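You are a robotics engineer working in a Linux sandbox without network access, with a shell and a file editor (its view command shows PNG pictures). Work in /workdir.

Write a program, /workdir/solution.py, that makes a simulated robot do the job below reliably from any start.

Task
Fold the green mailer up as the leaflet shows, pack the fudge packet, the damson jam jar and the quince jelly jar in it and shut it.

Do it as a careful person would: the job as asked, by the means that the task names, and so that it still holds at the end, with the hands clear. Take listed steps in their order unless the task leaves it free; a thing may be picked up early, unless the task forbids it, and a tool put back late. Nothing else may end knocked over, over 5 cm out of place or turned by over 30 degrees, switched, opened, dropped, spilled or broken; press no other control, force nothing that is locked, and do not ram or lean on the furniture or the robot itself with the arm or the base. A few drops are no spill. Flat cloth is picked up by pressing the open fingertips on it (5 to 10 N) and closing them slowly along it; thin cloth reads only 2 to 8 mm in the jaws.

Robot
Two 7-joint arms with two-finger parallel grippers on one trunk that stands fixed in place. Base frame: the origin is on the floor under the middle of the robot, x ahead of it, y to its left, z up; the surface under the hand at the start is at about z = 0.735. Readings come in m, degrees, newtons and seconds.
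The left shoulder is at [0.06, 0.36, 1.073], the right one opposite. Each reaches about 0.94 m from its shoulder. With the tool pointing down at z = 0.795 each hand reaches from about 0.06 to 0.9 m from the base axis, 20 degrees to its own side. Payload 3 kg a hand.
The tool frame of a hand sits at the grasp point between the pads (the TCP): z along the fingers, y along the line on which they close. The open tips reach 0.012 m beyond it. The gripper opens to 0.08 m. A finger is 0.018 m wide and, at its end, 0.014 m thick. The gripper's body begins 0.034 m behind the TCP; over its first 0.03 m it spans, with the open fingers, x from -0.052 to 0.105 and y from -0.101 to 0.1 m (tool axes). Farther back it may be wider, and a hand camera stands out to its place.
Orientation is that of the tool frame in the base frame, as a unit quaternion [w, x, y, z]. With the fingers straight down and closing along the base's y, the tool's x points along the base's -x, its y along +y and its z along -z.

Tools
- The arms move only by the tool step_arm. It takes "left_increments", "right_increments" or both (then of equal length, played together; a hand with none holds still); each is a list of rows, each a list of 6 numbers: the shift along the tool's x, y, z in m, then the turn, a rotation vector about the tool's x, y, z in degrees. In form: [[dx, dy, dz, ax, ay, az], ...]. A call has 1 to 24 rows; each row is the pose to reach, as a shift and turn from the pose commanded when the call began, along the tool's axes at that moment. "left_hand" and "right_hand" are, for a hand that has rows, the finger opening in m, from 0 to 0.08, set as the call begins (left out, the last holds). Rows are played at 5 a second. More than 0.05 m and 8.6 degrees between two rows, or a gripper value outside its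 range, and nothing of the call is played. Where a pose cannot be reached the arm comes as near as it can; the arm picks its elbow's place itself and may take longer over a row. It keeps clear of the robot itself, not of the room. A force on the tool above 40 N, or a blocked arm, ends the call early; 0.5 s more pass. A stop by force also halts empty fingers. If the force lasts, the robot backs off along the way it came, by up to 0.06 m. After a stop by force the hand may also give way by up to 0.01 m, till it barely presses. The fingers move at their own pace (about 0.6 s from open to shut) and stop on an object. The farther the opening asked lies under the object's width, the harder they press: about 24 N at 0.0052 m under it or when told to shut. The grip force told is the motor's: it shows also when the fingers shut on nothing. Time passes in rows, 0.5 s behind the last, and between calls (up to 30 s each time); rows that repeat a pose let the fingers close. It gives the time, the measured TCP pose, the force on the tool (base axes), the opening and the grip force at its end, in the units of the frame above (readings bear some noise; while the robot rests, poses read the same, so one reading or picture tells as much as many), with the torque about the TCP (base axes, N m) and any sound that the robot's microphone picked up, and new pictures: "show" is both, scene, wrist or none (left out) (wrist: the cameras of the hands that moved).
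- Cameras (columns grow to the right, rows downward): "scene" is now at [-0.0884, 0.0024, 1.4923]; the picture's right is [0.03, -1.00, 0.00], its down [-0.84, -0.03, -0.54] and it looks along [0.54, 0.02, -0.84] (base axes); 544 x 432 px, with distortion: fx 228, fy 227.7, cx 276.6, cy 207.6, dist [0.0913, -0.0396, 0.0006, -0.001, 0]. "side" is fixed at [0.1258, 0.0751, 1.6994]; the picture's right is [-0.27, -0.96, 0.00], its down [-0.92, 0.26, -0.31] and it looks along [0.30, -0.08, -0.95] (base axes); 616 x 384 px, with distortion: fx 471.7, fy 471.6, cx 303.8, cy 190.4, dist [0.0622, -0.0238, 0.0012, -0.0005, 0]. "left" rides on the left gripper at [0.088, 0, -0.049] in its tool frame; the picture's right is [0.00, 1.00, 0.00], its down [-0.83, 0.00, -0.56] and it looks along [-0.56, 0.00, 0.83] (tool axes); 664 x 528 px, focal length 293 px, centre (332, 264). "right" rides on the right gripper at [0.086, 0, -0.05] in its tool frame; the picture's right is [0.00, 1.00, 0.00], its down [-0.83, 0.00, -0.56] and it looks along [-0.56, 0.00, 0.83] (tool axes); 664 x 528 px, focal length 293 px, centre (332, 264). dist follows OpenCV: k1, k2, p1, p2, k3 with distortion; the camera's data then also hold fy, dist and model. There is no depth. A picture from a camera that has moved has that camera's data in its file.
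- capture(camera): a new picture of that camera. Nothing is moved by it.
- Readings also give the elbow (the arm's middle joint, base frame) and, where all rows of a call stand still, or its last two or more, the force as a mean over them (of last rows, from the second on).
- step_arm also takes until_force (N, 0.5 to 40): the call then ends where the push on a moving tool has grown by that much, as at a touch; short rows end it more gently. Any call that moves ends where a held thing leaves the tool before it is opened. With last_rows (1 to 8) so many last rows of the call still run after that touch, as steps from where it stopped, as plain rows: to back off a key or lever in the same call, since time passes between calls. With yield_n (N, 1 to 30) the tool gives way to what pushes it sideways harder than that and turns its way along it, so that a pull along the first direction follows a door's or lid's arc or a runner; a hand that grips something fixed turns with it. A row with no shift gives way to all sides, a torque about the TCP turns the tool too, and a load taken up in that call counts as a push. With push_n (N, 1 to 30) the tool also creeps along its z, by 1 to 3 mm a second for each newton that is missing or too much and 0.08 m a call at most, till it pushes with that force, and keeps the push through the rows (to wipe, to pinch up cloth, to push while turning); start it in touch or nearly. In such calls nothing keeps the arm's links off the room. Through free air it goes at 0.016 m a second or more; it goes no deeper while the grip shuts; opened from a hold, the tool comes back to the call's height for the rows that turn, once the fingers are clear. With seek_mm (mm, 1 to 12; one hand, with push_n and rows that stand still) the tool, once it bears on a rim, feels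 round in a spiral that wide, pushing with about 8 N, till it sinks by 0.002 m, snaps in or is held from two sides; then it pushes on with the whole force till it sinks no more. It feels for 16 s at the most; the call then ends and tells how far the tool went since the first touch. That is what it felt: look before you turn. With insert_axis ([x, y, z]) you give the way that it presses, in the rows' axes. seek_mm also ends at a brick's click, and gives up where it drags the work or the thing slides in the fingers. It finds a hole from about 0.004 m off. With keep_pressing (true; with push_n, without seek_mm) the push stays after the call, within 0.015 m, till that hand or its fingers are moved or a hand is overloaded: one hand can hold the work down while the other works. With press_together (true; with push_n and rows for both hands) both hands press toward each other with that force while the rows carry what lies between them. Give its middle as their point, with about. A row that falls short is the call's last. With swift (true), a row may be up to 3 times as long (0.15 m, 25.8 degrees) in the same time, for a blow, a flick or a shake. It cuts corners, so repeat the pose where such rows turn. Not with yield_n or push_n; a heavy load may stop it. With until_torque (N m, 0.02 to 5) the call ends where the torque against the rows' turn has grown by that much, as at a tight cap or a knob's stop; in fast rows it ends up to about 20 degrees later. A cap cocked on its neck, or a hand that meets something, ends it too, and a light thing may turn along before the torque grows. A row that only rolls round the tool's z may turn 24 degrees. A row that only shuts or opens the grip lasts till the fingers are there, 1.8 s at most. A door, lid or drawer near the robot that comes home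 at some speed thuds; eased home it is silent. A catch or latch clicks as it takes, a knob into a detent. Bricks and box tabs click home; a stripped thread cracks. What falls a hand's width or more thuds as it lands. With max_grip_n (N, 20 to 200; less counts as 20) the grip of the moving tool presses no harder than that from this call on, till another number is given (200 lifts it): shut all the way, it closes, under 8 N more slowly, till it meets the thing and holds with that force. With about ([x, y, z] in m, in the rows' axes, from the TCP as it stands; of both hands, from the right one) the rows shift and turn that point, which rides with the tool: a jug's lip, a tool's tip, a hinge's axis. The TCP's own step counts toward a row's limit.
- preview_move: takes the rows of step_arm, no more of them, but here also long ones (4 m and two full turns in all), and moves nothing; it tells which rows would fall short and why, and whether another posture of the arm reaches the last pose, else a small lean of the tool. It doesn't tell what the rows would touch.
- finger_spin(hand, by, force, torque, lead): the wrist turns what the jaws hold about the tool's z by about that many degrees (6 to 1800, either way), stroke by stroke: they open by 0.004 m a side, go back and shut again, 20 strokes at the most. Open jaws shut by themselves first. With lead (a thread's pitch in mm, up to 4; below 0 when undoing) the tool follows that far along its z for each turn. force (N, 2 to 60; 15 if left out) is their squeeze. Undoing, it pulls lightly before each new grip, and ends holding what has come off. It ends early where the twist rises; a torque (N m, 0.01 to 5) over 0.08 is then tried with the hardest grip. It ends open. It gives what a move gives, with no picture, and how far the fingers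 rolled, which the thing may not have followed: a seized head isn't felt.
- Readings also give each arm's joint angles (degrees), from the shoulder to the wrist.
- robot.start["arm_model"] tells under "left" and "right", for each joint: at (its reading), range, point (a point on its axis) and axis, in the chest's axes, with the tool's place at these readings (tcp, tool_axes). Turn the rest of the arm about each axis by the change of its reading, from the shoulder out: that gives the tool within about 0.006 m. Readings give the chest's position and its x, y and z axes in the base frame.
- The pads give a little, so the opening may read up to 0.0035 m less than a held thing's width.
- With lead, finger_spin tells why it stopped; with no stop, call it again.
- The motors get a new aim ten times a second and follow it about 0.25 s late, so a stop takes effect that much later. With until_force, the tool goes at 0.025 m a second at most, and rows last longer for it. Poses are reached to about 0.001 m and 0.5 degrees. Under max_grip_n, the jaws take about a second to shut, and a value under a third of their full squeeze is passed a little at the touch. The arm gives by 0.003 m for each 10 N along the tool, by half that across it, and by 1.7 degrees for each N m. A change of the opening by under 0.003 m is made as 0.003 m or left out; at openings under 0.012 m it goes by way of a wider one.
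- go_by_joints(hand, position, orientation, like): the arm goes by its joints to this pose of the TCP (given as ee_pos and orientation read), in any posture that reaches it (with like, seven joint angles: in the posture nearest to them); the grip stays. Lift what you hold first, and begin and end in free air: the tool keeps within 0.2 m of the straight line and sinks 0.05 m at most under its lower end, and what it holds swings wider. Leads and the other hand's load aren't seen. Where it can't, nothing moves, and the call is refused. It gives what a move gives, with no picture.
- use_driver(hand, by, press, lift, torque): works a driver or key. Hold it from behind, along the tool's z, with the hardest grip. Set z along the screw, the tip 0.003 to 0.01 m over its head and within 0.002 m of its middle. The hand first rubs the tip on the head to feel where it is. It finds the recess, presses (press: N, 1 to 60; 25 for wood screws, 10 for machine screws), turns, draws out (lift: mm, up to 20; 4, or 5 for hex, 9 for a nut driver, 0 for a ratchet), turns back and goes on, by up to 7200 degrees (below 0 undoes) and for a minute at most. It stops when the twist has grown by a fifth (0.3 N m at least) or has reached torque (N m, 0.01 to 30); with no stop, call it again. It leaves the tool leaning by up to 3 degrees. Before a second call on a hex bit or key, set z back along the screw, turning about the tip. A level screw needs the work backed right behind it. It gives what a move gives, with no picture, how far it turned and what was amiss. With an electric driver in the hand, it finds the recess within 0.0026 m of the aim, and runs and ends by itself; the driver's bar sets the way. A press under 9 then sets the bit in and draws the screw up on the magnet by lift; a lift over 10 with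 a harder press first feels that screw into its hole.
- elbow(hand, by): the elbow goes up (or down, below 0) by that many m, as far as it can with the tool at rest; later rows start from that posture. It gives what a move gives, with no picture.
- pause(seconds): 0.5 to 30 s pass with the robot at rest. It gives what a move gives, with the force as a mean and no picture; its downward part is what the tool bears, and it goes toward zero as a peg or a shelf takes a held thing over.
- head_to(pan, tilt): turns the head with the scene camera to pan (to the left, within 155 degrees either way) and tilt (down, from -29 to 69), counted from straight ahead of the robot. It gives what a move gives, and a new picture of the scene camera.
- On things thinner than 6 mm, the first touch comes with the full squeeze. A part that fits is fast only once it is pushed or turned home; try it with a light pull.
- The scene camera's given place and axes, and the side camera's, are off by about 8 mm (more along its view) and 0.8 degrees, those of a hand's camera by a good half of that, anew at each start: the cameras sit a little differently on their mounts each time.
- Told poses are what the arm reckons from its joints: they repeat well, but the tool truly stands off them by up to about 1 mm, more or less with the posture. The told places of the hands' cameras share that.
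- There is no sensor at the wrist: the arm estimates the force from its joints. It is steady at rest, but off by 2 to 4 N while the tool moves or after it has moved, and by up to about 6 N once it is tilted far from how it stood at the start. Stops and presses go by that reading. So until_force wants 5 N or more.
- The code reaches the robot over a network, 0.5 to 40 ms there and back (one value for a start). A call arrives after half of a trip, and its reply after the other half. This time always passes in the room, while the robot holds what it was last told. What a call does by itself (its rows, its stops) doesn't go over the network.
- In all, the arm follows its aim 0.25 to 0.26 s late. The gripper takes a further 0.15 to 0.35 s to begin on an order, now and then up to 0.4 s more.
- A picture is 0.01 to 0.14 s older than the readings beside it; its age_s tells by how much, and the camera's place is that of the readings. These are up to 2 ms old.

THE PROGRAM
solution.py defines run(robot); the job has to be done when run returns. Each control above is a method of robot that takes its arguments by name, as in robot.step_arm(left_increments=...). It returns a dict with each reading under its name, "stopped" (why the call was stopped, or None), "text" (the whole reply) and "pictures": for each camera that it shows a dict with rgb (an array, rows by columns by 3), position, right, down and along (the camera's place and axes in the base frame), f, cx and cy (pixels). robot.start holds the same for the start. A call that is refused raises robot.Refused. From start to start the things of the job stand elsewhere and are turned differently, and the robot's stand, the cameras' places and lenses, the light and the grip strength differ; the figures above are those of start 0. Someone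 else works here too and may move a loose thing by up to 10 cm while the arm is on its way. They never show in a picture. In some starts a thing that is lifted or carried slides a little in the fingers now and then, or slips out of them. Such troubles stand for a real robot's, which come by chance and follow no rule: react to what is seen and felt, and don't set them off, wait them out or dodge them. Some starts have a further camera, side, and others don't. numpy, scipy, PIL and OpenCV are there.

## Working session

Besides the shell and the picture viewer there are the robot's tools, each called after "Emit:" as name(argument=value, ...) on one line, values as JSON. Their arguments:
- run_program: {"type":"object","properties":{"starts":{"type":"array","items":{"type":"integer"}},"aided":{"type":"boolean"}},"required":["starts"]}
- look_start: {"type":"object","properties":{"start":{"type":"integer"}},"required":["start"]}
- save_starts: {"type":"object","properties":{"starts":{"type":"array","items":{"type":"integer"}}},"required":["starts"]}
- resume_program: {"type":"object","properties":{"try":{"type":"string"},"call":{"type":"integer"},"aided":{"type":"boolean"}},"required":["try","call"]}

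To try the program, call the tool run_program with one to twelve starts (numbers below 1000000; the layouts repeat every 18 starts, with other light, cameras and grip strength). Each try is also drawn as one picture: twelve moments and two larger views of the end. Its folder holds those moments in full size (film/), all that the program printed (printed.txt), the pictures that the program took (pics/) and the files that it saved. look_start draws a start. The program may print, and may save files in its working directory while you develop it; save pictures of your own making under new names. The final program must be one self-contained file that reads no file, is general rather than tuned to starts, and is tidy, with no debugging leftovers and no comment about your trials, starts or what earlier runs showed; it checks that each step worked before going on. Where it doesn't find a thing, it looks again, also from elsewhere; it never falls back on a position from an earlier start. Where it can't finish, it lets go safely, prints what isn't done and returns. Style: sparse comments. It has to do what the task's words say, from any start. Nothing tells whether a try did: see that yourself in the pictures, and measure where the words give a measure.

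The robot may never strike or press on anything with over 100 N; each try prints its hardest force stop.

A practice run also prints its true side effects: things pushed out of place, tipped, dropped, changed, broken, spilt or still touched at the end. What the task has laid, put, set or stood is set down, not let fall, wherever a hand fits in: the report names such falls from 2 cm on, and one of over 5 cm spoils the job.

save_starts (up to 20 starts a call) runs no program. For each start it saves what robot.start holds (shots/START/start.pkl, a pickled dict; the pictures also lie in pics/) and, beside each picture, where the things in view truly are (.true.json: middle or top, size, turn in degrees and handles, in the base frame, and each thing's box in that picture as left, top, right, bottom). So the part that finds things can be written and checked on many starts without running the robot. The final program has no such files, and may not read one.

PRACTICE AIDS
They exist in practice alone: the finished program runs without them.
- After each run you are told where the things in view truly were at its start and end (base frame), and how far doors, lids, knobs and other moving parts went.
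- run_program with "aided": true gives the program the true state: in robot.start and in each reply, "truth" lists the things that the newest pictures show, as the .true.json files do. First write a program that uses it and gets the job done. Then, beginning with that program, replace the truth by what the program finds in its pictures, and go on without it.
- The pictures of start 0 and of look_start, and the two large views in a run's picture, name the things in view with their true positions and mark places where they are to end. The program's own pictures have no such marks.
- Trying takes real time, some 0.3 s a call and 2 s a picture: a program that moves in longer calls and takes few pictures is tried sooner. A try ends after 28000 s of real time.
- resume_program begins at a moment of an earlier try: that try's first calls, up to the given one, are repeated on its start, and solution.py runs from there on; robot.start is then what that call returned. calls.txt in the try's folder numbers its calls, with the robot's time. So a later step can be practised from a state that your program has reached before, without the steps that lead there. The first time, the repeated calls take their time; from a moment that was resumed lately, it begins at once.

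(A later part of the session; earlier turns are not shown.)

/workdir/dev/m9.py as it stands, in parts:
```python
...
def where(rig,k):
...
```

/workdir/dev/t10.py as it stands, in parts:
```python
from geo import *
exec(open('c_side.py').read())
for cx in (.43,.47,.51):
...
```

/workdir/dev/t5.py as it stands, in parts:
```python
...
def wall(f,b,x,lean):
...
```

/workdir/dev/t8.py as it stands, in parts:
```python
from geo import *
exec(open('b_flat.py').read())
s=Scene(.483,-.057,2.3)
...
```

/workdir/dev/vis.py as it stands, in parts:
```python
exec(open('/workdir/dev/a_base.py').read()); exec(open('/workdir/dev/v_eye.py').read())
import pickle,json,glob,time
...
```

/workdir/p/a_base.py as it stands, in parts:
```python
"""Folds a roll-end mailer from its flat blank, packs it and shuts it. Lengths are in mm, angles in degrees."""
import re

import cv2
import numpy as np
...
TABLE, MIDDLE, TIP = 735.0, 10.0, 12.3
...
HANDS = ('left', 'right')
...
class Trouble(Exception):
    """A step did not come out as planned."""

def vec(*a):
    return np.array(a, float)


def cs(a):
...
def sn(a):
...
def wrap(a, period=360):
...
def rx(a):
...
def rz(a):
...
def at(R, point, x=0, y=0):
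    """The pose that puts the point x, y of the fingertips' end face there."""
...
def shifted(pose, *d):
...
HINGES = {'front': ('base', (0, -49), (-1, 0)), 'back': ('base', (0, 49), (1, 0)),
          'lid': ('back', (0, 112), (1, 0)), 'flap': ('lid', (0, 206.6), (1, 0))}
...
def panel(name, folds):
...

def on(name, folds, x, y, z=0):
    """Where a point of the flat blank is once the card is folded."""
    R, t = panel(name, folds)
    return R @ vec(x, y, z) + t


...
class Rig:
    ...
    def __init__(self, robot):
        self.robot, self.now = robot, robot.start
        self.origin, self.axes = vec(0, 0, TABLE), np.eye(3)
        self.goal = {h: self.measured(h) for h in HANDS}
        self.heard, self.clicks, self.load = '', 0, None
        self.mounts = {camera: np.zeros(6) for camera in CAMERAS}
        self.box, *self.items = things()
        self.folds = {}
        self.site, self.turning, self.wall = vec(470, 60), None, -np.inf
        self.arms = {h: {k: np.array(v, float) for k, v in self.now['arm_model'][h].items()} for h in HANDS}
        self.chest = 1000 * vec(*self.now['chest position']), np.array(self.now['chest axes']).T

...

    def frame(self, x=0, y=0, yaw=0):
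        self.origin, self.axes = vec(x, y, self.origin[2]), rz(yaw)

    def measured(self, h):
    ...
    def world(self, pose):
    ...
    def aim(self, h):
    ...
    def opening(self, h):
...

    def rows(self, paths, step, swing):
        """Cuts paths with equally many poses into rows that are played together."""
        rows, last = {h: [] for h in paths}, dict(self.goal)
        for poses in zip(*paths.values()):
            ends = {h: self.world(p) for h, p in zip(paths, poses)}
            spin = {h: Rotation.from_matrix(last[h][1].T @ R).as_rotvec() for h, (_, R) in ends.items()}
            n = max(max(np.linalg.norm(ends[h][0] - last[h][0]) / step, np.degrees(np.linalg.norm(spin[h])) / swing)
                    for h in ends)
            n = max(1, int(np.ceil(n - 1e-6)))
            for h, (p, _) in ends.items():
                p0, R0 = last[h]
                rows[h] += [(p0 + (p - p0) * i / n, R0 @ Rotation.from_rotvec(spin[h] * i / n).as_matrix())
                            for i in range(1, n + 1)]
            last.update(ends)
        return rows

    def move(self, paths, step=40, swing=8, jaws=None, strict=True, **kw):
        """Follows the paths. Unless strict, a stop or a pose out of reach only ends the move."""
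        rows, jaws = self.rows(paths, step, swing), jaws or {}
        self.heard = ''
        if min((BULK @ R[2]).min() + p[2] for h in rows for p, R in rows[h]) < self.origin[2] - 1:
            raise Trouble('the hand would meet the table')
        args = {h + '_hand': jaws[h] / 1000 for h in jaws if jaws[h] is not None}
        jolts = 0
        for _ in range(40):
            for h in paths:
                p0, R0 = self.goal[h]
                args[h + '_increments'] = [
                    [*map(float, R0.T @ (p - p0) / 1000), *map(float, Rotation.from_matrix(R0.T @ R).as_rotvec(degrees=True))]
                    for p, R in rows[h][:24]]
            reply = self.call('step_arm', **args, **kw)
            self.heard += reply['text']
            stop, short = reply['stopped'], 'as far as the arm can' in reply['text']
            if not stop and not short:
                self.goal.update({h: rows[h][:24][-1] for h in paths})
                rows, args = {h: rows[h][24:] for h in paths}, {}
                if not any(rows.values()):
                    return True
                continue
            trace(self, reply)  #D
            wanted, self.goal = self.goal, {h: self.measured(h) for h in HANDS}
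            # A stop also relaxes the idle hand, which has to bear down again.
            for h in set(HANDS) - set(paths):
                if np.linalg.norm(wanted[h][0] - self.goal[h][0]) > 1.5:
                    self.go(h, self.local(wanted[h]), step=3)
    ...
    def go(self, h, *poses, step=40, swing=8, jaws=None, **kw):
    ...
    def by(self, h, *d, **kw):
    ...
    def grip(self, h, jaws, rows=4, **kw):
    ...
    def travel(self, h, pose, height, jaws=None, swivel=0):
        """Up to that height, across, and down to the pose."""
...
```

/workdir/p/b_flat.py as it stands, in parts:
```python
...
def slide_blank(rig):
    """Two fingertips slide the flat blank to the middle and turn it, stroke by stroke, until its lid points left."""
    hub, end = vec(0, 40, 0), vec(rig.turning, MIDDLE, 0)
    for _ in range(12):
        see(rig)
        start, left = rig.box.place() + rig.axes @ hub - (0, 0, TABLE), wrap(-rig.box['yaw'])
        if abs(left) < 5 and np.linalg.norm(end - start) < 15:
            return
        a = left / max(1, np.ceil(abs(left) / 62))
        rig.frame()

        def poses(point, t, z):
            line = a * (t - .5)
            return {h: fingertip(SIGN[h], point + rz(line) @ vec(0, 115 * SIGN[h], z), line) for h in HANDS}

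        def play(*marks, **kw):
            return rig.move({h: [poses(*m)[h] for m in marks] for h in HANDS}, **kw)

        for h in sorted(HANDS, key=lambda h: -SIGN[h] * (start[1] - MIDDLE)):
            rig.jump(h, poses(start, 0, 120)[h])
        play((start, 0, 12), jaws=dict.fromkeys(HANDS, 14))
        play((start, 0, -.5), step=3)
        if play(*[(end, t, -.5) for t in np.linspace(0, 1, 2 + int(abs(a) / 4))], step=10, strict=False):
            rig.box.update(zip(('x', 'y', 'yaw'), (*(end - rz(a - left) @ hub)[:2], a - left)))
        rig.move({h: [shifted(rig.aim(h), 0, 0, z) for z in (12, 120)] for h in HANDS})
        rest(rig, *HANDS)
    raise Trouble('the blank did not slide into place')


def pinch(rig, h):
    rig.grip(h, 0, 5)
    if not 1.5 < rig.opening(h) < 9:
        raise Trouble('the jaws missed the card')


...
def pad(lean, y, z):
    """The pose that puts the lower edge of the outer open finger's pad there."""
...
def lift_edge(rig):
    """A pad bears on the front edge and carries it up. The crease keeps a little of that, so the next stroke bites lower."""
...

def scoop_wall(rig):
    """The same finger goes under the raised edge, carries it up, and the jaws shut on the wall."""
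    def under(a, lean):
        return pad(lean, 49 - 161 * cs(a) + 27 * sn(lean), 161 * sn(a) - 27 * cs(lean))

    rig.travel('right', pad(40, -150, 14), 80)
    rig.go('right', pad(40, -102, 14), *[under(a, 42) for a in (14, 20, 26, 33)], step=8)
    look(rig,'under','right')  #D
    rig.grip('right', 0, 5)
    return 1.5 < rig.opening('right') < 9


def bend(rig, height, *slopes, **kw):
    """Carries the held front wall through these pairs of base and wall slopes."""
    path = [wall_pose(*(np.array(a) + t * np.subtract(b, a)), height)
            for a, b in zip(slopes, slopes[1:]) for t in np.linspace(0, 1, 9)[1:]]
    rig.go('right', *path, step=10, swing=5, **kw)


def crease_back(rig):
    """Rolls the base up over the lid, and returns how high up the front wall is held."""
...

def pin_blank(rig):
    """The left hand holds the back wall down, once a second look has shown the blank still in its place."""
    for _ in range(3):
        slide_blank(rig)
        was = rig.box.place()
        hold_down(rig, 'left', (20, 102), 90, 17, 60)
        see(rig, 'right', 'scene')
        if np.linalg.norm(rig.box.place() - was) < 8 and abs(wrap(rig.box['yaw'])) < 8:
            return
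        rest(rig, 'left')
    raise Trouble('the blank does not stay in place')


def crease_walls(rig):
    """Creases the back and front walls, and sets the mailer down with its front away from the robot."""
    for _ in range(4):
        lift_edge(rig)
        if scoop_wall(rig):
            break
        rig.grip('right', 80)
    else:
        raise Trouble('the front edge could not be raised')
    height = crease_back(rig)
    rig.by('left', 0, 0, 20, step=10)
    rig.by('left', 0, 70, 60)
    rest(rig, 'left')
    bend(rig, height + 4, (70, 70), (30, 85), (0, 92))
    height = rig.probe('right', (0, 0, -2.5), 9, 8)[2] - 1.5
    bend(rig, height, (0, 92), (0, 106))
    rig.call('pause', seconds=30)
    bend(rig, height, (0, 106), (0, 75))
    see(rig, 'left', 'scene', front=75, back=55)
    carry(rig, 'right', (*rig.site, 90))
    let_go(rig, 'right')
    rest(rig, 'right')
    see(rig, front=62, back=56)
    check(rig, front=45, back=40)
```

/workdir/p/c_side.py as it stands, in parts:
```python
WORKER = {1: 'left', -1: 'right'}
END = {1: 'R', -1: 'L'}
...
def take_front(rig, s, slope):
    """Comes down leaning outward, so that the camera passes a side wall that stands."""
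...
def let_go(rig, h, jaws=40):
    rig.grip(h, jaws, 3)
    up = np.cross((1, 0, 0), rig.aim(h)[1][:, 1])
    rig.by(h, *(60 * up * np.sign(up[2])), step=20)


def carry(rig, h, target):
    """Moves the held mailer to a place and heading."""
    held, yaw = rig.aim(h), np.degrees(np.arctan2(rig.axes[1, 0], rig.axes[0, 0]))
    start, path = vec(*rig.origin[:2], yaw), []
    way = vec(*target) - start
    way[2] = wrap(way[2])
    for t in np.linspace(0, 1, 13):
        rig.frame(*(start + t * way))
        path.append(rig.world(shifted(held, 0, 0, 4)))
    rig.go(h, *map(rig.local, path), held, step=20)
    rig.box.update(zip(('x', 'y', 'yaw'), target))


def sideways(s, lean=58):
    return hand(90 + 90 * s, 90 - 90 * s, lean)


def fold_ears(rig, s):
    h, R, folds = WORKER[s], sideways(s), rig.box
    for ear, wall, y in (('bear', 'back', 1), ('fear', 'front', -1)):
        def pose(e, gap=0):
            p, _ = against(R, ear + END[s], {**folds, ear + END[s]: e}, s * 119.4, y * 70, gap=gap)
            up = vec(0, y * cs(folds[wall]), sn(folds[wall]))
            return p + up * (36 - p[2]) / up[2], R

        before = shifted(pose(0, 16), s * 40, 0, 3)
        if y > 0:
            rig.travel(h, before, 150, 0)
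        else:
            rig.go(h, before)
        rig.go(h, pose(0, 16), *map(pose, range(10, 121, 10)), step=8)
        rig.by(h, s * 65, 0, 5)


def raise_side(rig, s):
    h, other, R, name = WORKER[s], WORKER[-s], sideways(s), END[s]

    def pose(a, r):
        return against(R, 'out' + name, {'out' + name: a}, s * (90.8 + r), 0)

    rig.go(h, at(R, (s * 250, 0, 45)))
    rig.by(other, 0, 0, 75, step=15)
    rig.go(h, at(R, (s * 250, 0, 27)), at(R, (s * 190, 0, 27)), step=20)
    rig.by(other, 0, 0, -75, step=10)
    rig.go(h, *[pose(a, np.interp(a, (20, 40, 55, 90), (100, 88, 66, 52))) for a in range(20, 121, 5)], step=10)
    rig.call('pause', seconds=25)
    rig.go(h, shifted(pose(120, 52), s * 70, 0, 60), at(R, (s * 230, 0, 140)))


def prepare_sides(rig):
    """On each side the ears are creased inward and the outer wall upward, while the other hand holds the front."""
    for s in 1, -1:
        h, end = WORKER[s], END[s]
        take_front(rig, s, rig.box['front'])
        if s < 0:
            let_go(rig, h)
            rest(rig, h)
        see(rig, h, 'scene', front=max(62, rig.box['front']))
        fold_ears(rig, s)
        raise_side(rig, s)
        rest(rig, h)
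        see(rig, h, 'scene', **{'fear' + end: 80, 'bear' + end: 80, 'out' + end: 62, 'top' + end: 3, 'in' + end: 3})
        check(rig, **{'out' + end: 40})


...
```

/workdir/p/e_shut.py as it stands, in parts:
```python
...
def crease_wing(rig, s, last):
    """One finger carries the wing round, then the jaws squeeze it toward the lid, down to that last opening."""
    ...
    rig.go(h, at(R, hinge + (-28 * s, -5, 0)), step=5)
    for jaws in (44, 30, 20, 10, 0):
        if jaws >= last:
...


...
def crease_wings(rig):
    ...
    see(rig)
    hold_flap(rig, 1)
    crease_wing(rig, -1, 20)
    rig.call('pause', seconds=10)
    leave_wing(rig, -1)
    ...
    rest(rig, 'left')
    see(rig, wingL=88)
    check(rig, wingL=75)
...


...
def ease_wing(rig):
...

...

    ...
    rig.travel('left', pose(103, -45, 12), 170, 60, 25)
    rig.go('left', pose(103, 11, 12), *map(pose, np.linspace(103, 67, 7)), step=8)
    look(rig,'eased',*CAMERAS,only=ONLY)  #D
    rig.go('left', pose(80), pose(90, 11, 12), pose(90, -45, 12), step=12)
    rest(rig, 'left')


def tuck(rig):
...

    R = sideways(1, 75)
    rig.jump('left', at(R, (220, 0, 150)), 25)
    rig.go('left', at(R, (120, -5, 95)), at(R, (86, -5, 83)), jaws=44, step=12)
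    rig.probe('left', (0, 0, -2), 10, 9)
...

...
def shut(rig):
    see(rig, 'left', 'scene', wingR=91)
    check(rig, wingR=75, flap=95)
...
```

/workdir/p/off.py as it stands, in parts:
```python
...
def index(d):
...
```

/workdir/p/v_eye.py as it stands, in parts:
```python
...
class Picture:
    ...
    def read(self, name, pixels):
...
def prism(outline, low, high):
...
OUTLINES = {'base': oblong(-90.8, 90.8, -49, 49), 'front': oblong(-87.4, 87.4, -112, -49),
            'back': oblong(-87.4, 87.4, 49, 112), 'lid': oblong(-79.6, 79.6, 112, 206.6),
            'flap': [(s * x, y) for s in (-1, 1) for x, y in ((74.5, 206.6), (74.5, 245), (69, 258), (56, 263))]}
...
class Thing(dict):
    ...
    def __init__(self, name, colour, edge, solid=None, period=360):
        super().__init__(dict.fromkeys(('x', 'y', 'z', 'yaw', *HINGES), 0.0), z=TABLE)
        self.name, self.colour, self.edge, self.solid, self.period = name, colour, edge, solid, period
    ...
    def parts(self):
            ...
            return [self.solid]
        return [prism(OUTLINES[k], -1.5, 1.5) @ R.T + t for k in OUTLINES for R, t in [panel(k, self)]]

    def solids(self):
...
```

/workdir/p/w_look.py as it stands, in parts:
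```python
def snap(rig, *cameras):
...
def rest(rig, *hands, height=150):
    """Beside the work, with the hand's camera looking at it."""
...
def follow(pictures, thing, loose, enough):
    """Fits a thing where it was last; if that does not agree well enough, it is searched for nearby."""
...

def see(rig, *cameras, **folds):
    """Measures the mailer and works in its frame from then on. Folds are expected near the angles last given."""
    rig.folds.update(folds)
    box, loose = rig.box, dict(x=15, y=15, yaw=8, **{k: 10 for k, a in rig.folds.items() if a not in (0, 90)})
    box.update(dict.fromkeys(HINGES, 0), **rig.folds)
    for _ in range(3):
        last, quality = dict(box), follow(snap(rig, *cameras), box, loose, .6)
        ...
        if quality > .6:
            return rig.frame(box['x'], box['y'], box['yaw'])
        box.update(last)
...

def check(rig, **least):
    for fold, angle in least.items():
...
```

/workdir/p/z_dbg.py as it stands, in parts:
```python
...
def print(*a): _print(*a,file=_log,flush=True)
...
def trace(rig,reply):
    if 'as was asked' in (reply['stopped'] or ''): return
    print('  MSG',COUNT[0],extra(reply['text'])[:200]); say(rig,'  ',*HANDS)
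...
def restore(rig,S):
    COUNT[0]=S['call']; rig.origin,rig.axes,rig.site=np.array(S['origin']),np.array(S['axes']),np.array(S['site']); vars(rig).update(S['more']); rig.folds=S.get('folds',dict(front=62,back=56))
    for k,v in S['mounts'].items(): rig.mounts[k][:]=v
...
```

```bash
cd /workdir; cat p/t4.py p/off.py; tail -45 runs/158_start36/calls.txt | tr '\n' '|'; echo; ls runs/158_start36/pics | tail -24 | grep png| tr '\n' ' '; echo; tail -30 runs/158_start38/calls.txt | tr '\n' '|'; echo;  ls runs/158_start38/pics | tail -24 | grep png | tr '\n' ' '; echo; tail -50 runs/158_start41/calls.txt | tr '\n' '|'; ls runs/158_start41/pics | tail -30 | grep png | tr '\n' ' '; ls runs/158_start41/film
python3 - <<'E'
import cv2,glob,numpy as np
rows=[]
for s in 36,38,41:
    im=cv2.imread(f'/workdir/runs/158_start{s}/film.png'); rows.append(im[400:])
cv2.imwrite('/tmp/o.png',np.vstack(rows))
E
```

```text
exec(open('/workdir/p/off.py').read())
ims=[]
for a in sys.argv[1:]:
    if '_' in a: d='/workdir/runs/'+a; I=index(d); continue
    c=int(a); im=cv2.imread(I[c]); 
    if 'scene' in I[c]: im=cv2.resize(im[110:290,165:391],(664,528),interpolation=cv2.INTER_CUBIC)
    cv2.putText(im,d[-3:]+' '+str(c),(5,25),0,.8,(0,0,255),2); ims.append(im)
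sheet(ims,min(3,len(ims)),520 if len(ims)>2 else 664)
for _f in 'a_base v_eye w_look x_item b_flat c_side d_pack e_shut y_main z_dbg'.split(): exec(open(f'/workdir/p/{_f}.py').read())
import glob,time,os,sys
def rundir(n,s='*'): return glob.glob(f'/workdir/runs/{n:03d}_start{s}')[0]
def index(d):
    fs=sorted(glob.glob(d+'/pics/*.png'),key=lambda f:int(os.path.basename(f).split('_')[0])); cs=calls(d)
    return dict(zip(cs,fs[len(fs)-len(cs):]))
def calls(d): return sorted(map(int,json.load(open(d+'/truth.json'))))
def load(d,call,mounts):
    f=index(d)[call]; D=json.load(open(f[:-3]+'json')); D['rgb']=cv2.imread(f)[...,::-1]
    p=Picture(D,mounts[f.split('_')[-1][:-4]]); p.rgb=D['rgb']; p.cam=f.split('_')[-1][:-4]; p.call=call; return p
def settruth(d,cs):
    L=json.load(open(d+'/truth.json')); NEW.clear()
    for c in cs:
        for x in L.get(str(c),()): k=x['name'].replace('green mailer ',''); TH[k]=NEW[k]=x
class R0:
    def __init__(s,d=None,stage=None):
        s.mounts={c:np.zeros(6) for c in CAMERAS}; s.box,*s.items=things()
        if stage:
            S=json.load(open(d+'/states.json'))[stage]
            for k,v in S['mounts'].items(): s.mounts[k][:]=v
            for t,v in zip((s.box,*s.items),S['things']): t.update(v)
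def draw(p,*ts,up=1,reach=3):
    im=cv2.resize(np.ascontiguousarray(p.rgb[...,::-1]),None,fx=up,fy=up,interpolation=cv2.INTER_CUBIC)
    for t in ts:
        S=t.solids(); mix,n=outline(p,t)
        for u in p.project(mix@np.vstack(S))[0]: cv2.circle(im,tuple(np.int32((u+.5)*up)),1,(0,0,255),-1)
        _,mix,n,g,_,_=edges(p,t,reach); u=p.project(mix@np.vstack(S))[0]
        for u in u+n*(g-(u*n).sum(1))[:,None]: cv2.circle(im,tuple(np.int32((u+.5)*up)),1,(0,255,255),-1)
    return im
def sheet(ims,cols=3,w=500,out='/tmp/o.png'):
    ims=[cv2.resize(i if i.ndim==3 else cv2.cvtColor(np.uint8(i*255),cv2.COLOR_GRAY2BGR),(w,w*528//664),interpolation=cv2.INTER_AREA) for i in ims]
    ims+=[ims[0]*0]*(-len(ims)%cols); cv2.imwrite(out,np.vstack([np.hstack(ims[i:i+cols]) for i in range(0,len(ims),cols)]))
489 890.1 s step_arm|490 891.7 s step_arm|491 893.4 s step_arm|492 895.3 s step_arm|493 896.5 s step_arm|494 898.4 s step_arm|495 901.5 s step_arm|496 903.3 s step_arm|497 905.2 s step_arm|498 907.0 s step_arm|499 907.7 s step_arm|500 909.1 s go_by_joints|501 909.1 s capture|502 909.2 s capture|503 911.3 s go_by_joints|504 912.1 s step_arm|505 913.2 s step_arm|506 916.8 s step_arm|507 919.1 s step_arm|508 919.9 s step_arm|509 922.1 s go_by_joints|510 922.1 s capture|511 922.2 s capture|512 923.7 s go_by_joints|513 927.0 s step_arm|514 927.8 s step_arm|515 928.5 s step_arm|516 929.3 s step_arm|517 930.0 s step_arm|518 930.8 s step_arm|519 931.5 s step_arm|520 936.1 s step_arm|521 939.4 s step_arm|522 940.2 s step_arm|523 942.1 s step_arm|524 943.1 s step_arm|525 943.8 s step_arm|526 945.9 s go_by_joints|527 948.5 s go_by_joints|528 950.3 s step_arm|529 952.0 s step_arm|530 953.8 s go_by_joints|531 955.5 s step_arm|532 957.2 s step_arm|533 958.2 s go_by_joints|
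477_right.png 478_scene.png 488_left.png 489_right.png 490_scene.png 513_left.png 514_right.png 515_scene.png 540_left.png 541_scene.png 549_left.png 550_scene.png 
468 855.2 s capture|469 857.3 s go_by_joints|470 858.0 s step_arm|471 859.1 s step_arm|472 862.6 s step_arm|473 864.9 s step_arm|474 865.6 s step_arm|475 867.7 s go_by_joints|476 867.7 s capture|477 867.8 s capture|478 869.2 s go_by_joints|479 872.5 s step_arm|480 873.2 s step_arm|481 873.9 s step_arm|482 874.6 s step_arm|483 875.3 s step_arm|484 876.0 s step_arm|485 876.8 s step_arm|486 877.5 s step_arm|487 881.2 s step_arm|488 882.1 s step_arm|489 883.5 s step_arm|490 884.4 s step_arm|491 886.5 s step_arm|492 888.2 s step_arm|493 889.1 s step_arm|494 890.5 s go_by_joints|495 892.1 s step_arm|496 894.0 s step_arm|497 896.7 s go_by_joints|
442_right.png 443_scene.png 453_left.png 454_right.png 455_scene.png 478_left.png 479_right.png 480_scene.png 505_left.png 506_scene.png 514_left.png 515_scene.png 
199 408.8 s step_arm|200 409.5 s step_arm|201 411.3 s go_by_joints|202 411.3 s capture|203 411.4 s capture|204 414.8 s go_by_joints|205 415.9 s step_arm|206 417.1 s step_arm|207 418.8 s step_arm|208 421.1 s step_arm|209 421.8 s step_arm|210 423.3 s step_arm|211 424.4 s step_arm|212 425.4 s step_arm|213 428.6 s go_by_joints|214 428.6 s capture|215 428.7 s capture|216 430.8 s go_by_joints|217 432.2 s step_arm|218 433.4 s step_arm|219 438.7 s step_arm|220 440.2 s step_arm|221 441.1 s step_arm|222 442.4 s step_arm|223 447.8 s step_arm|224 448.9 s step_arm|225 449.8 s step_arm|226 450.9 s step_arm|227 452.7 s step_arm|228 453.4 s step_arm|229 454.7 s step_arm|230 456.8 s step_arm|231 461.6 s step_arm|232 487.1 s pause|233 488.8 s step_arm|234 489.5 s step_arm|235 491.3 s go_by_joints|236 491.3 s capture|237 491.3 s capture|238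 493.0 s capture|239 493.0 s capture|240 494.7 s capture|241 494.8 s capture|242 498.5 s step_arm|243 500.3 s step_arm|244 501.3 s step_arm|245 504.7 s go_by_joints|246 506.4 s step_arm|247 508.2 s step_arm|248 509.1 s go_by_joints|198_left.png 199_right.png 200_scene.png 207_left.png 208_scene.png 230_left.png 231_scene.png 242_right.png 243_scene.png 266_right.png 267_scene.png 268_right.png 269_scene.png 270_right.png 271_scene.png 00_0s.png
01_14s.png
02_67s.png
03_101s.png
04_122s.png
05_144s.png
06_175s.png
07_216s.png
08_294s.png
09_407s.png
10_487s.png
11_509s.png
```

View /tmp/o.png

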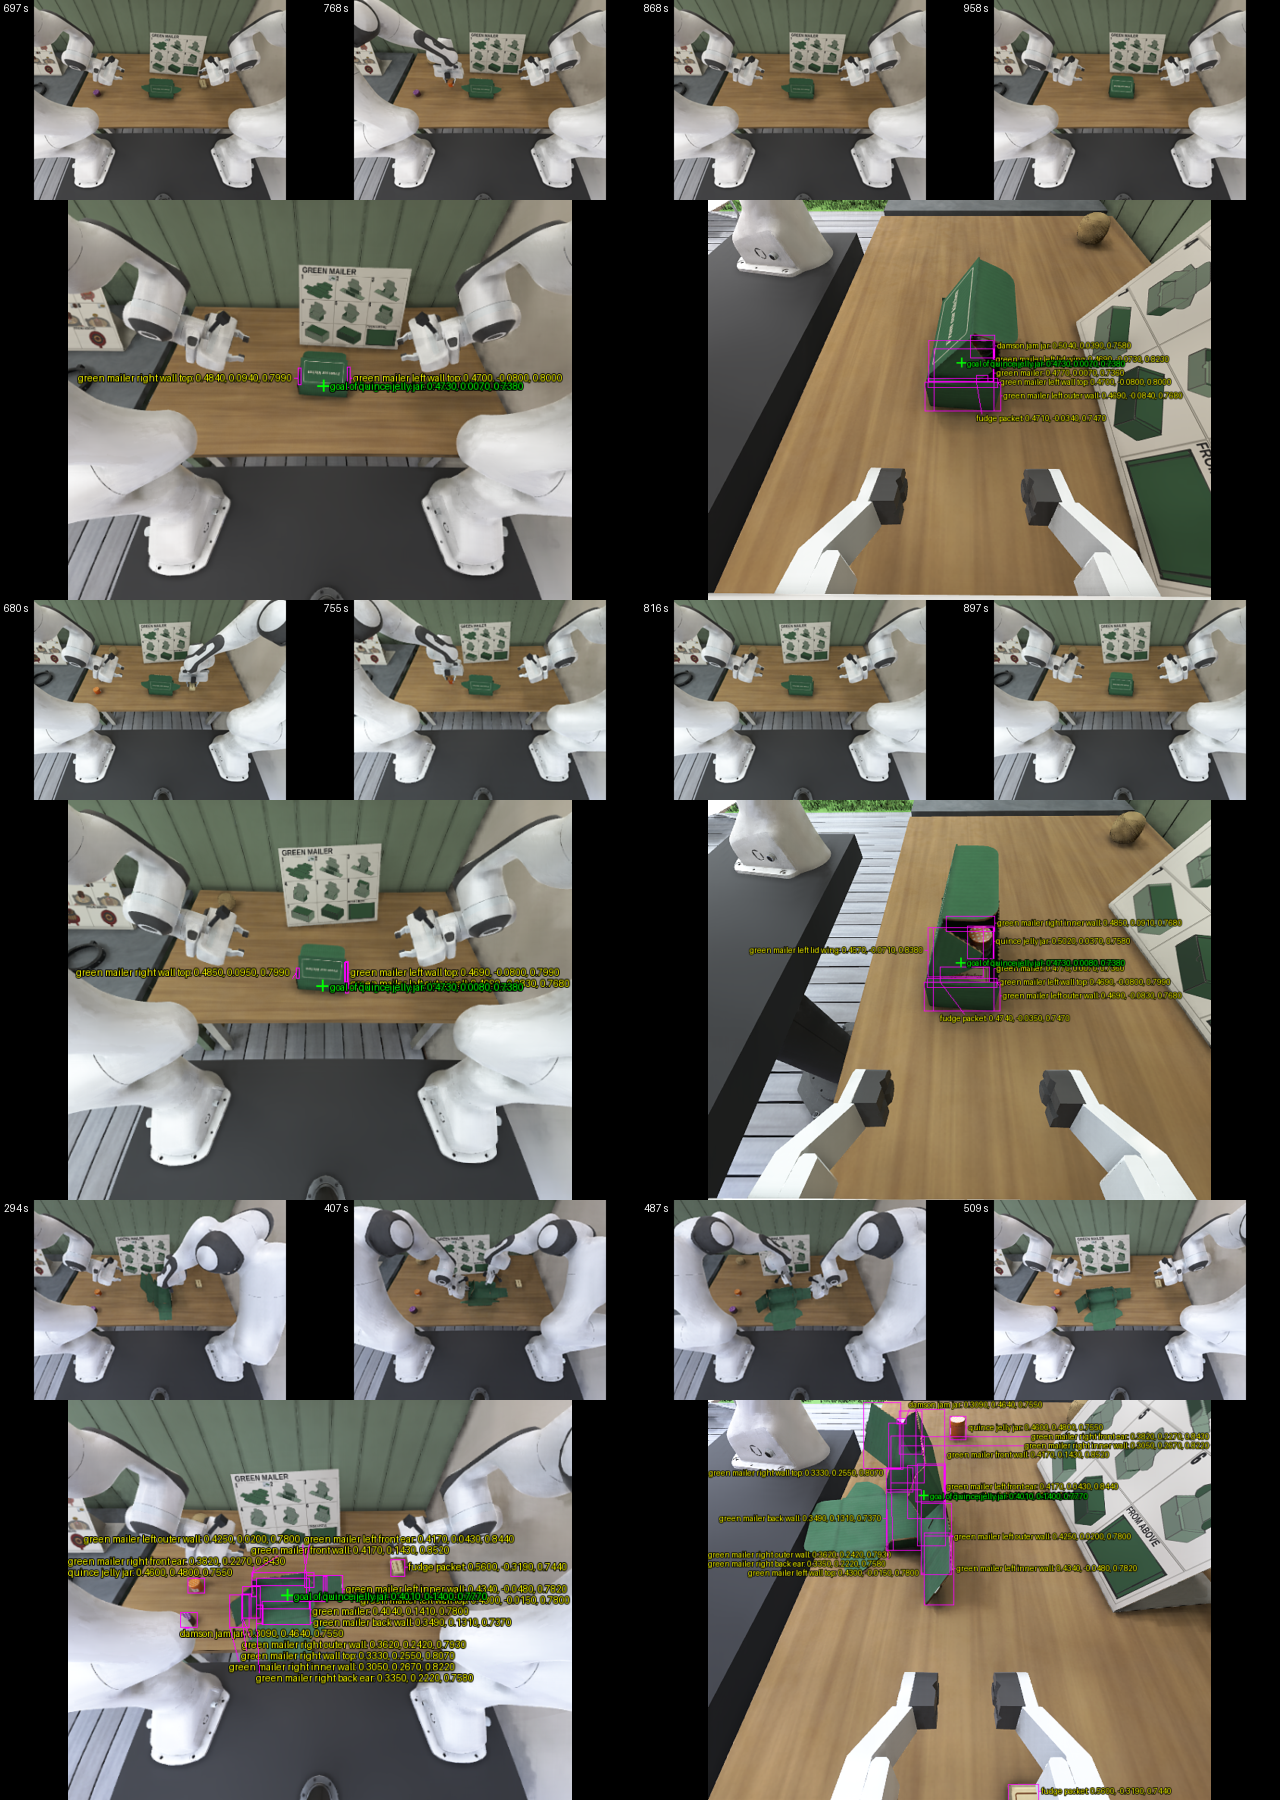

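```bash
cd /workdir/p; cat > ed.py <<'E'
def sub(f,*pairs):
    s=open('/workdir/p/'+f).read()
    for a,b in pairs:
        assert s.count(a)==1,(f,a,s.count(a))
        s=s.replace(a,b)
    open('/workdir/p/'+f,'w').write(s)
E
python3 - <<'E'
exec(open('ed.py').read())
sub('a_base.py',
('''def vec(*a):''','''class Dropped(Trouble):
    """The card slipped out of the jaws."""


def vec(*a):'''),
('''def on(name, folds, x, y, z=0):''','''def tipping(a):
    """Rolls the mailer backward about the crease of its back wall."""
    crease = vec(0, 49, 1.5)
    return rx(-a), crease - rx(-a) @ crease


def on(name, folds, x, y, z=0):'''),
("        self.origin, self.axes = vec(0, 0, TABLE), np.eye(3)\n","        self.frame()\n"),
('''    def frame(self, x=0, y=0, yaw=0):
        self.origin, self.axes = vec(x, y, self.origin[2]), rz(yaw)
''','''    def frame(self, x=0, y=0, yaw=0, tip=0):
        R, t = tipping(tip)
        self.where, self.origin, self.axes = vec(x, y, yaw, tip), vec(x, y, TABLE) + rz(yaw) @ t, rz(yaw) @ R
'''),
('''    def rows(self, paths''','''    def pinches(self, h):
        return 1.5 < self.opening(h) < 9

    def rows(self, paths'''),
("jaws=None, strict=True, **kw):","jaws=None, strict=True, holder=None, **kw):"),
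('''"""Follows the paths. Unless strict, a stop or a pose out of reach only ends the move."""''','''"""Follows the paths, while the holder keeps the card. Unless strict, a stop or a pose out of reach only ends it."""'''),
("< self.origin[2] - 1:","< TABLE - 1:"),
("""            self.heard += reply['text']
""","""            self.heard += reply['text']
            if holder and self.opening(holder) < 1.5:
                trace(self, reply); print('  DROPPED')  #D
                self.goal.update({h: self.measured(h) for h in paths})
                raise Dropped('the mailer slipped out of the jaws')
"""),
("""                    [*map(float, R0.T @ (p - p0) / 1000), *map(float, Rotation.from_matrix(R0.T @ R).as_rotvec(degrees=True))]
""","""                    np.r_[R0.T @ (p - p0) / 1000, Rotation.from_matrix(R0.T @ R).as_rotvec(degrees=True)].tolist()
"""))
sub('v_eye.py',
("dict.fromkeys(('x', 'y', 'z', 'yaw', *HINGES), 0.0)","dict.fromkeys(('x', 'y', 'yaw', 'tipped', *HINGES), 0.0)"),
("""        return [prism(OUTLINES[k], -1.5, 1.5) @ R.T + t for k in OUTLINES for R, t in [panel(k, self)]]
""","""        Q, shift = tipping(self['back'] * self['tipped'])
        return [(prism(OUTLINES[k], -1.5, 1.5) @ R.T + t) @ Q.T + shift for k in OUTLINES for R, t in [panel(k, self)]]
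"""))
sub('w_look.py',
('''def see(rig, *cameras, **folds):
    """Measures the mailer and works in its frame from then on. Folds are expected near the angles last given."""
    rig.folds.update(folds)
    box, loose = rig.box, dict(x=15, y=15, yaw=8, **{k: 10 for k, a in rig.folds.items() if a not in (0, 90)})
    box.update(dict.fromkeys(HINGES, 0), **rig.folds)
''','''def expect(rig, **folds):
    """Sets the mailer's folds to the angles last given, and returns what may differ from them, and by how much."""
    rig.folds.update(folds)
    rig.box.update(dict.fromkeys(HINGES, 0), **rig.folds)
    return dict(x=15, y=15, yaw=8, **{k: 10 for k, a in rig.folds.items() if a not in (0, 90)})


def see(rig, *cameras, **folds):
    """Measures the mailer and works in its frame from then on."""
    box, loose = rig.box, expect(rig, **folds)
'''),
("return rig.frame(box['x'], box['y'], box['yaw'])","return rig.frame(box['x'], box['y'], box['yaw'], box['back'] * box['tipped'])"),
('''def check(rig, **least):''','''def see_fallen(rig, *guesses):
    """Measures the mailer after it has slipped, starting from the guess that agrees best."""
    pictures, last, loose, found = snap(rig), dict(rig.box), expect(rig), []
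    for guess in guesses:
        rig.box.update({**last, **rig.folds, **guess})
        found.append((follow(pictures, rig.box, loose, .75), dict(rig.box)))
    rig.box.update(max(found, key=lambda f: f[0])[1])
    print('fallen', [(round(q, 2), round(b['back'])) for q, b in found])  #D
    see(rig, front=rig.box['front'], back=rig.box['back'])


def check(rig, **least):'''))
sub('b_flat.py',
("    if not 1.5 < rig.opening(h) < 9:\n","    if not rig.pinches(h):\n"),
('''def scoop_wall(rig):
    """The same finger goes under the raised edge, carries it up, and the jaws shut on the wall."""
''','''def scoop_wall(rig, slope):
    """A finger goes under the raised edge and carries it up, unless it is high already, and the jaws shut on the wall."""
'''),
("""    rig.travel('right', pad(40, -150, 14), 80)
    rig.go('right', pad(40, -102, 14), *[under(a, 42) for a in (14, 20, 26, 33)], step=8)
""","""    if slope < 28:
        rig.travel('right', pad(40, -150, 14), 80)
        rig.go('right', pad(40, -102, 14), *[under(a, 42) for a in (14, 20, 26, 33)], step=8)
    else:
        end = shifted(under(slope, 42), 0, -30 * cs(42), -30 * sn(42))
        rig.travel('right', shifted(end, 0, -40, 44), 180, 80)
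        rig.go('right', end, step=10)
"""),
("    return 1.5 < rig.opening('right') < 9\n","    return rig.pinches('right')\n"),
("step=10, swing=5, **kw)","step=10, swing=5, holder='right', **kw)"),
('''def pin_blank(rig):''','''def raise_base(rig):
    """Gets hold of the front wall and creases the back. If the wall is missed or slips out, it is taken as it then stands."""
    slope = 0
    for _ in range(5):
        if slope < 6:
            lift_edge(rig)
        if scoop_wall(rig, slope):
            with suppress(Dropped):
                return crease_back(rig)
        rig.grip('right', 80)
        rig.by('right', *(-50 * rig.aim('right')[1][:, 2]), step=15)
        rest(rig, 'right')
        rig.folds.update(front=3, back=3)
        see_fallen(rig, *(dict(tipped=1, back=a) for a in (5, 20, 35, 50, 65)))
        slope = rig.box['back'] + .4 * rig.box['front']
        rig.frame(*rig.where[:3])
        rig.box['tipped'] = 0
    raise Trouble('the front edge could not be raised')


def pin_blank(rig):'''),
("""    for _ in range(4):
        lift_edge(rig)
        if scoop_wall(rig):
            break
        rig.grip('right', 80)
    else:
        raise Trouble('the front edge could not be raised')
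    height = crease_back(rig)
""","""    height = raise_base(rig)
"""),
("""    carry(rig, 'right', (*rig.site, 90))
""","""    holding(rig, 1, carry)
"""))
sub('a_base.py',("import re\n","import re\nfrom contextlib import suppress\n"))
s=open('c_side.py').read(); old=s[s.index('def carry('):s.index('def sideways(')]
sub('c_side.py',(old,'''def carry(rig, s):
    """Takes the held mailer to the work site, where it stands on its base with the front away from the robot."""
    h, start, path = WORKER[-s], rig.where, []
    held, way = rig.aim(h), vec(*rig.site, 90, 0) - start
    way[2] = wrap(way[2])
    for t in np.linspace(0, 1, 13):
        rig.frame(*(start + t * way))
        path.append(rig.world(shifted(held, 0, 0, 4)))
    rig.go(h, *map(rig.local, path), held, step=20, holder=h)
    rig.box.update(x=rig.site[0], y=rig.site[1], yaw=90, tipped=0)


def take_again(rig, s):
    """Finds the mailer where it fell, on its base or on its back, and brings it to the work site again."""
    if rig.aim(WORKER[s])[0][2] < 100:
        rig.by(WORKER[s], s * 80, 0, 0, step=15)
    rig.frame()
    let_go(rig, WORKER[-s])
    rest(rig, *HANDS)
    see_fallen(rig, dict(tipped=0), dict(tipped=1))
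    take_front(rig, s, rig.box['front'])
    carry(rig, s)
    see(rig, WORKER[s], 'scene', front=max(62, rig.box['front']))


def holding(rig, s, step):
    """Does a step with the front wall in hand, and does it again if the mailer slips out."""
    for attempt in range(4):
        with suppress(Dropped):
            if attempt:
                take_again(rig, s)
            return step(rig, s)
    raise Trouble('the mailer keeps slipping out of the jaws')


'''),
('''    rig.grip(h, jaws, 3)
    up = np.cross((1, 0, 0), rig.aim(h)[1][:, 1])
''','''    rig.grip(h, jaws, 3)
    up = np.cross((1, 0, 0), rig.aim(h)[1][:, 1])
'''),
('''def raise_side(rig, s):
    h, other, R, name = WORKER[s], WORKER[-s], sideways(s), END[s]
''','''def scoop_side(rig, s):
    """The mailer is lifted for a moment, so that a finger gets under its side wall."""
    h, other, R = WORKER[s], WORKER[-s], sideways(s)
    if rig.aim(h)[0][2] > 100:
        rig.travel(h, at(R, (s * 250, 0, 45)), 150, 0)
    rig.go(h, at(R, (s * 250, 0, 45)))
    rig.by(other, 0, 0, 75, step=15, holder=other)
    rig.go(h, at(R, (s * 250, 0, 27)), at(R, (s * 190, 0, 27)), step=20, holder=other)
    rig.by(other, 0, 0, -75, step=10, holder=other)


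def raise_side(rig, s):
    h, R, name = WORKER[s], sideways(s), END[s]
'''),
('''    rig.go(h, at(R, (s * 250, 0, 45)))
    rig.by(other, 0, 0, 75, step=15)
    rig.go(h, at(R, (s * 250, 0, 27)), at(R, (s * 190, 0, 27)), step=20)
    rig.by(other, 0, 0, -75, step=10)
''',''),
("""        fold_ears(rig, s)
        raise_side(rig, s)
""","""        fold_ears(rig, s)
        rig.folds.update({'fear' + end: 80, 'bear' + end: 80})
        holding(rig, s, scoop_side)
        raise_side(rig, s)
"""),
("**{'fear' + end: 80, 'bear' + end: 80, 'out' + end: 62,","**{'out' + end: 62,"),
("""    rig.frame()
    let_go(rig, WORKER[-s])
    rest(rig, *HANDS)
""","""    let_go(rig, WORKER[-s])
    rig.frame()
    rest(rig, *HANDS)
"""))
sub('e_shut.py',
("np.linspace(103, 67, 7)","np.linspace(103, 78, 5)"),
("rig.go('left', pose(80), pose(90, 11, 12), pose(90, -45, 12), step=12)","rig.go('left', pose(88), pose(95, 11, 12), pose(95, -45, 12), step=12)"),
("see(rig, 'left', 'scene', wingR=91)","see(rig, 'left', 'scene', wingR=94)"),
("for jaws in (44, 30, 20, 10, 0):","for jaws in (44, 30, 17, 10, 0):"),
("crease_wing(rig, -1, 20)","crease_wing(rig, -1, 17)"),
("see(rig, wingL=88)","see(rig, wingL=92)"),
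("R = sideways(1, 75)","R = sideways(1, 80)"),
("at(R, (86, -5, 83))","at(R, (87.5, -5, 83))"))
sub('z_dbg.py',("if 'as was asked' in (reply['stopped'] or ''): return","if 'as was asked' in (reply['stopped'] or ''): return"),
("vars(rig).update(S['more']);","vars(rig).update(S['more']); rig.where=vec(*rig.origin[:2],np.degrees(np.arctan2(rig.axes[1,0],rig.axes[0,0])),0);"))
E
./fin.py; ./mk.py
```

```text
undefined set()
unused {None, '_', 'run'}
long [(888, 126)] lines 1394 prints 3
```

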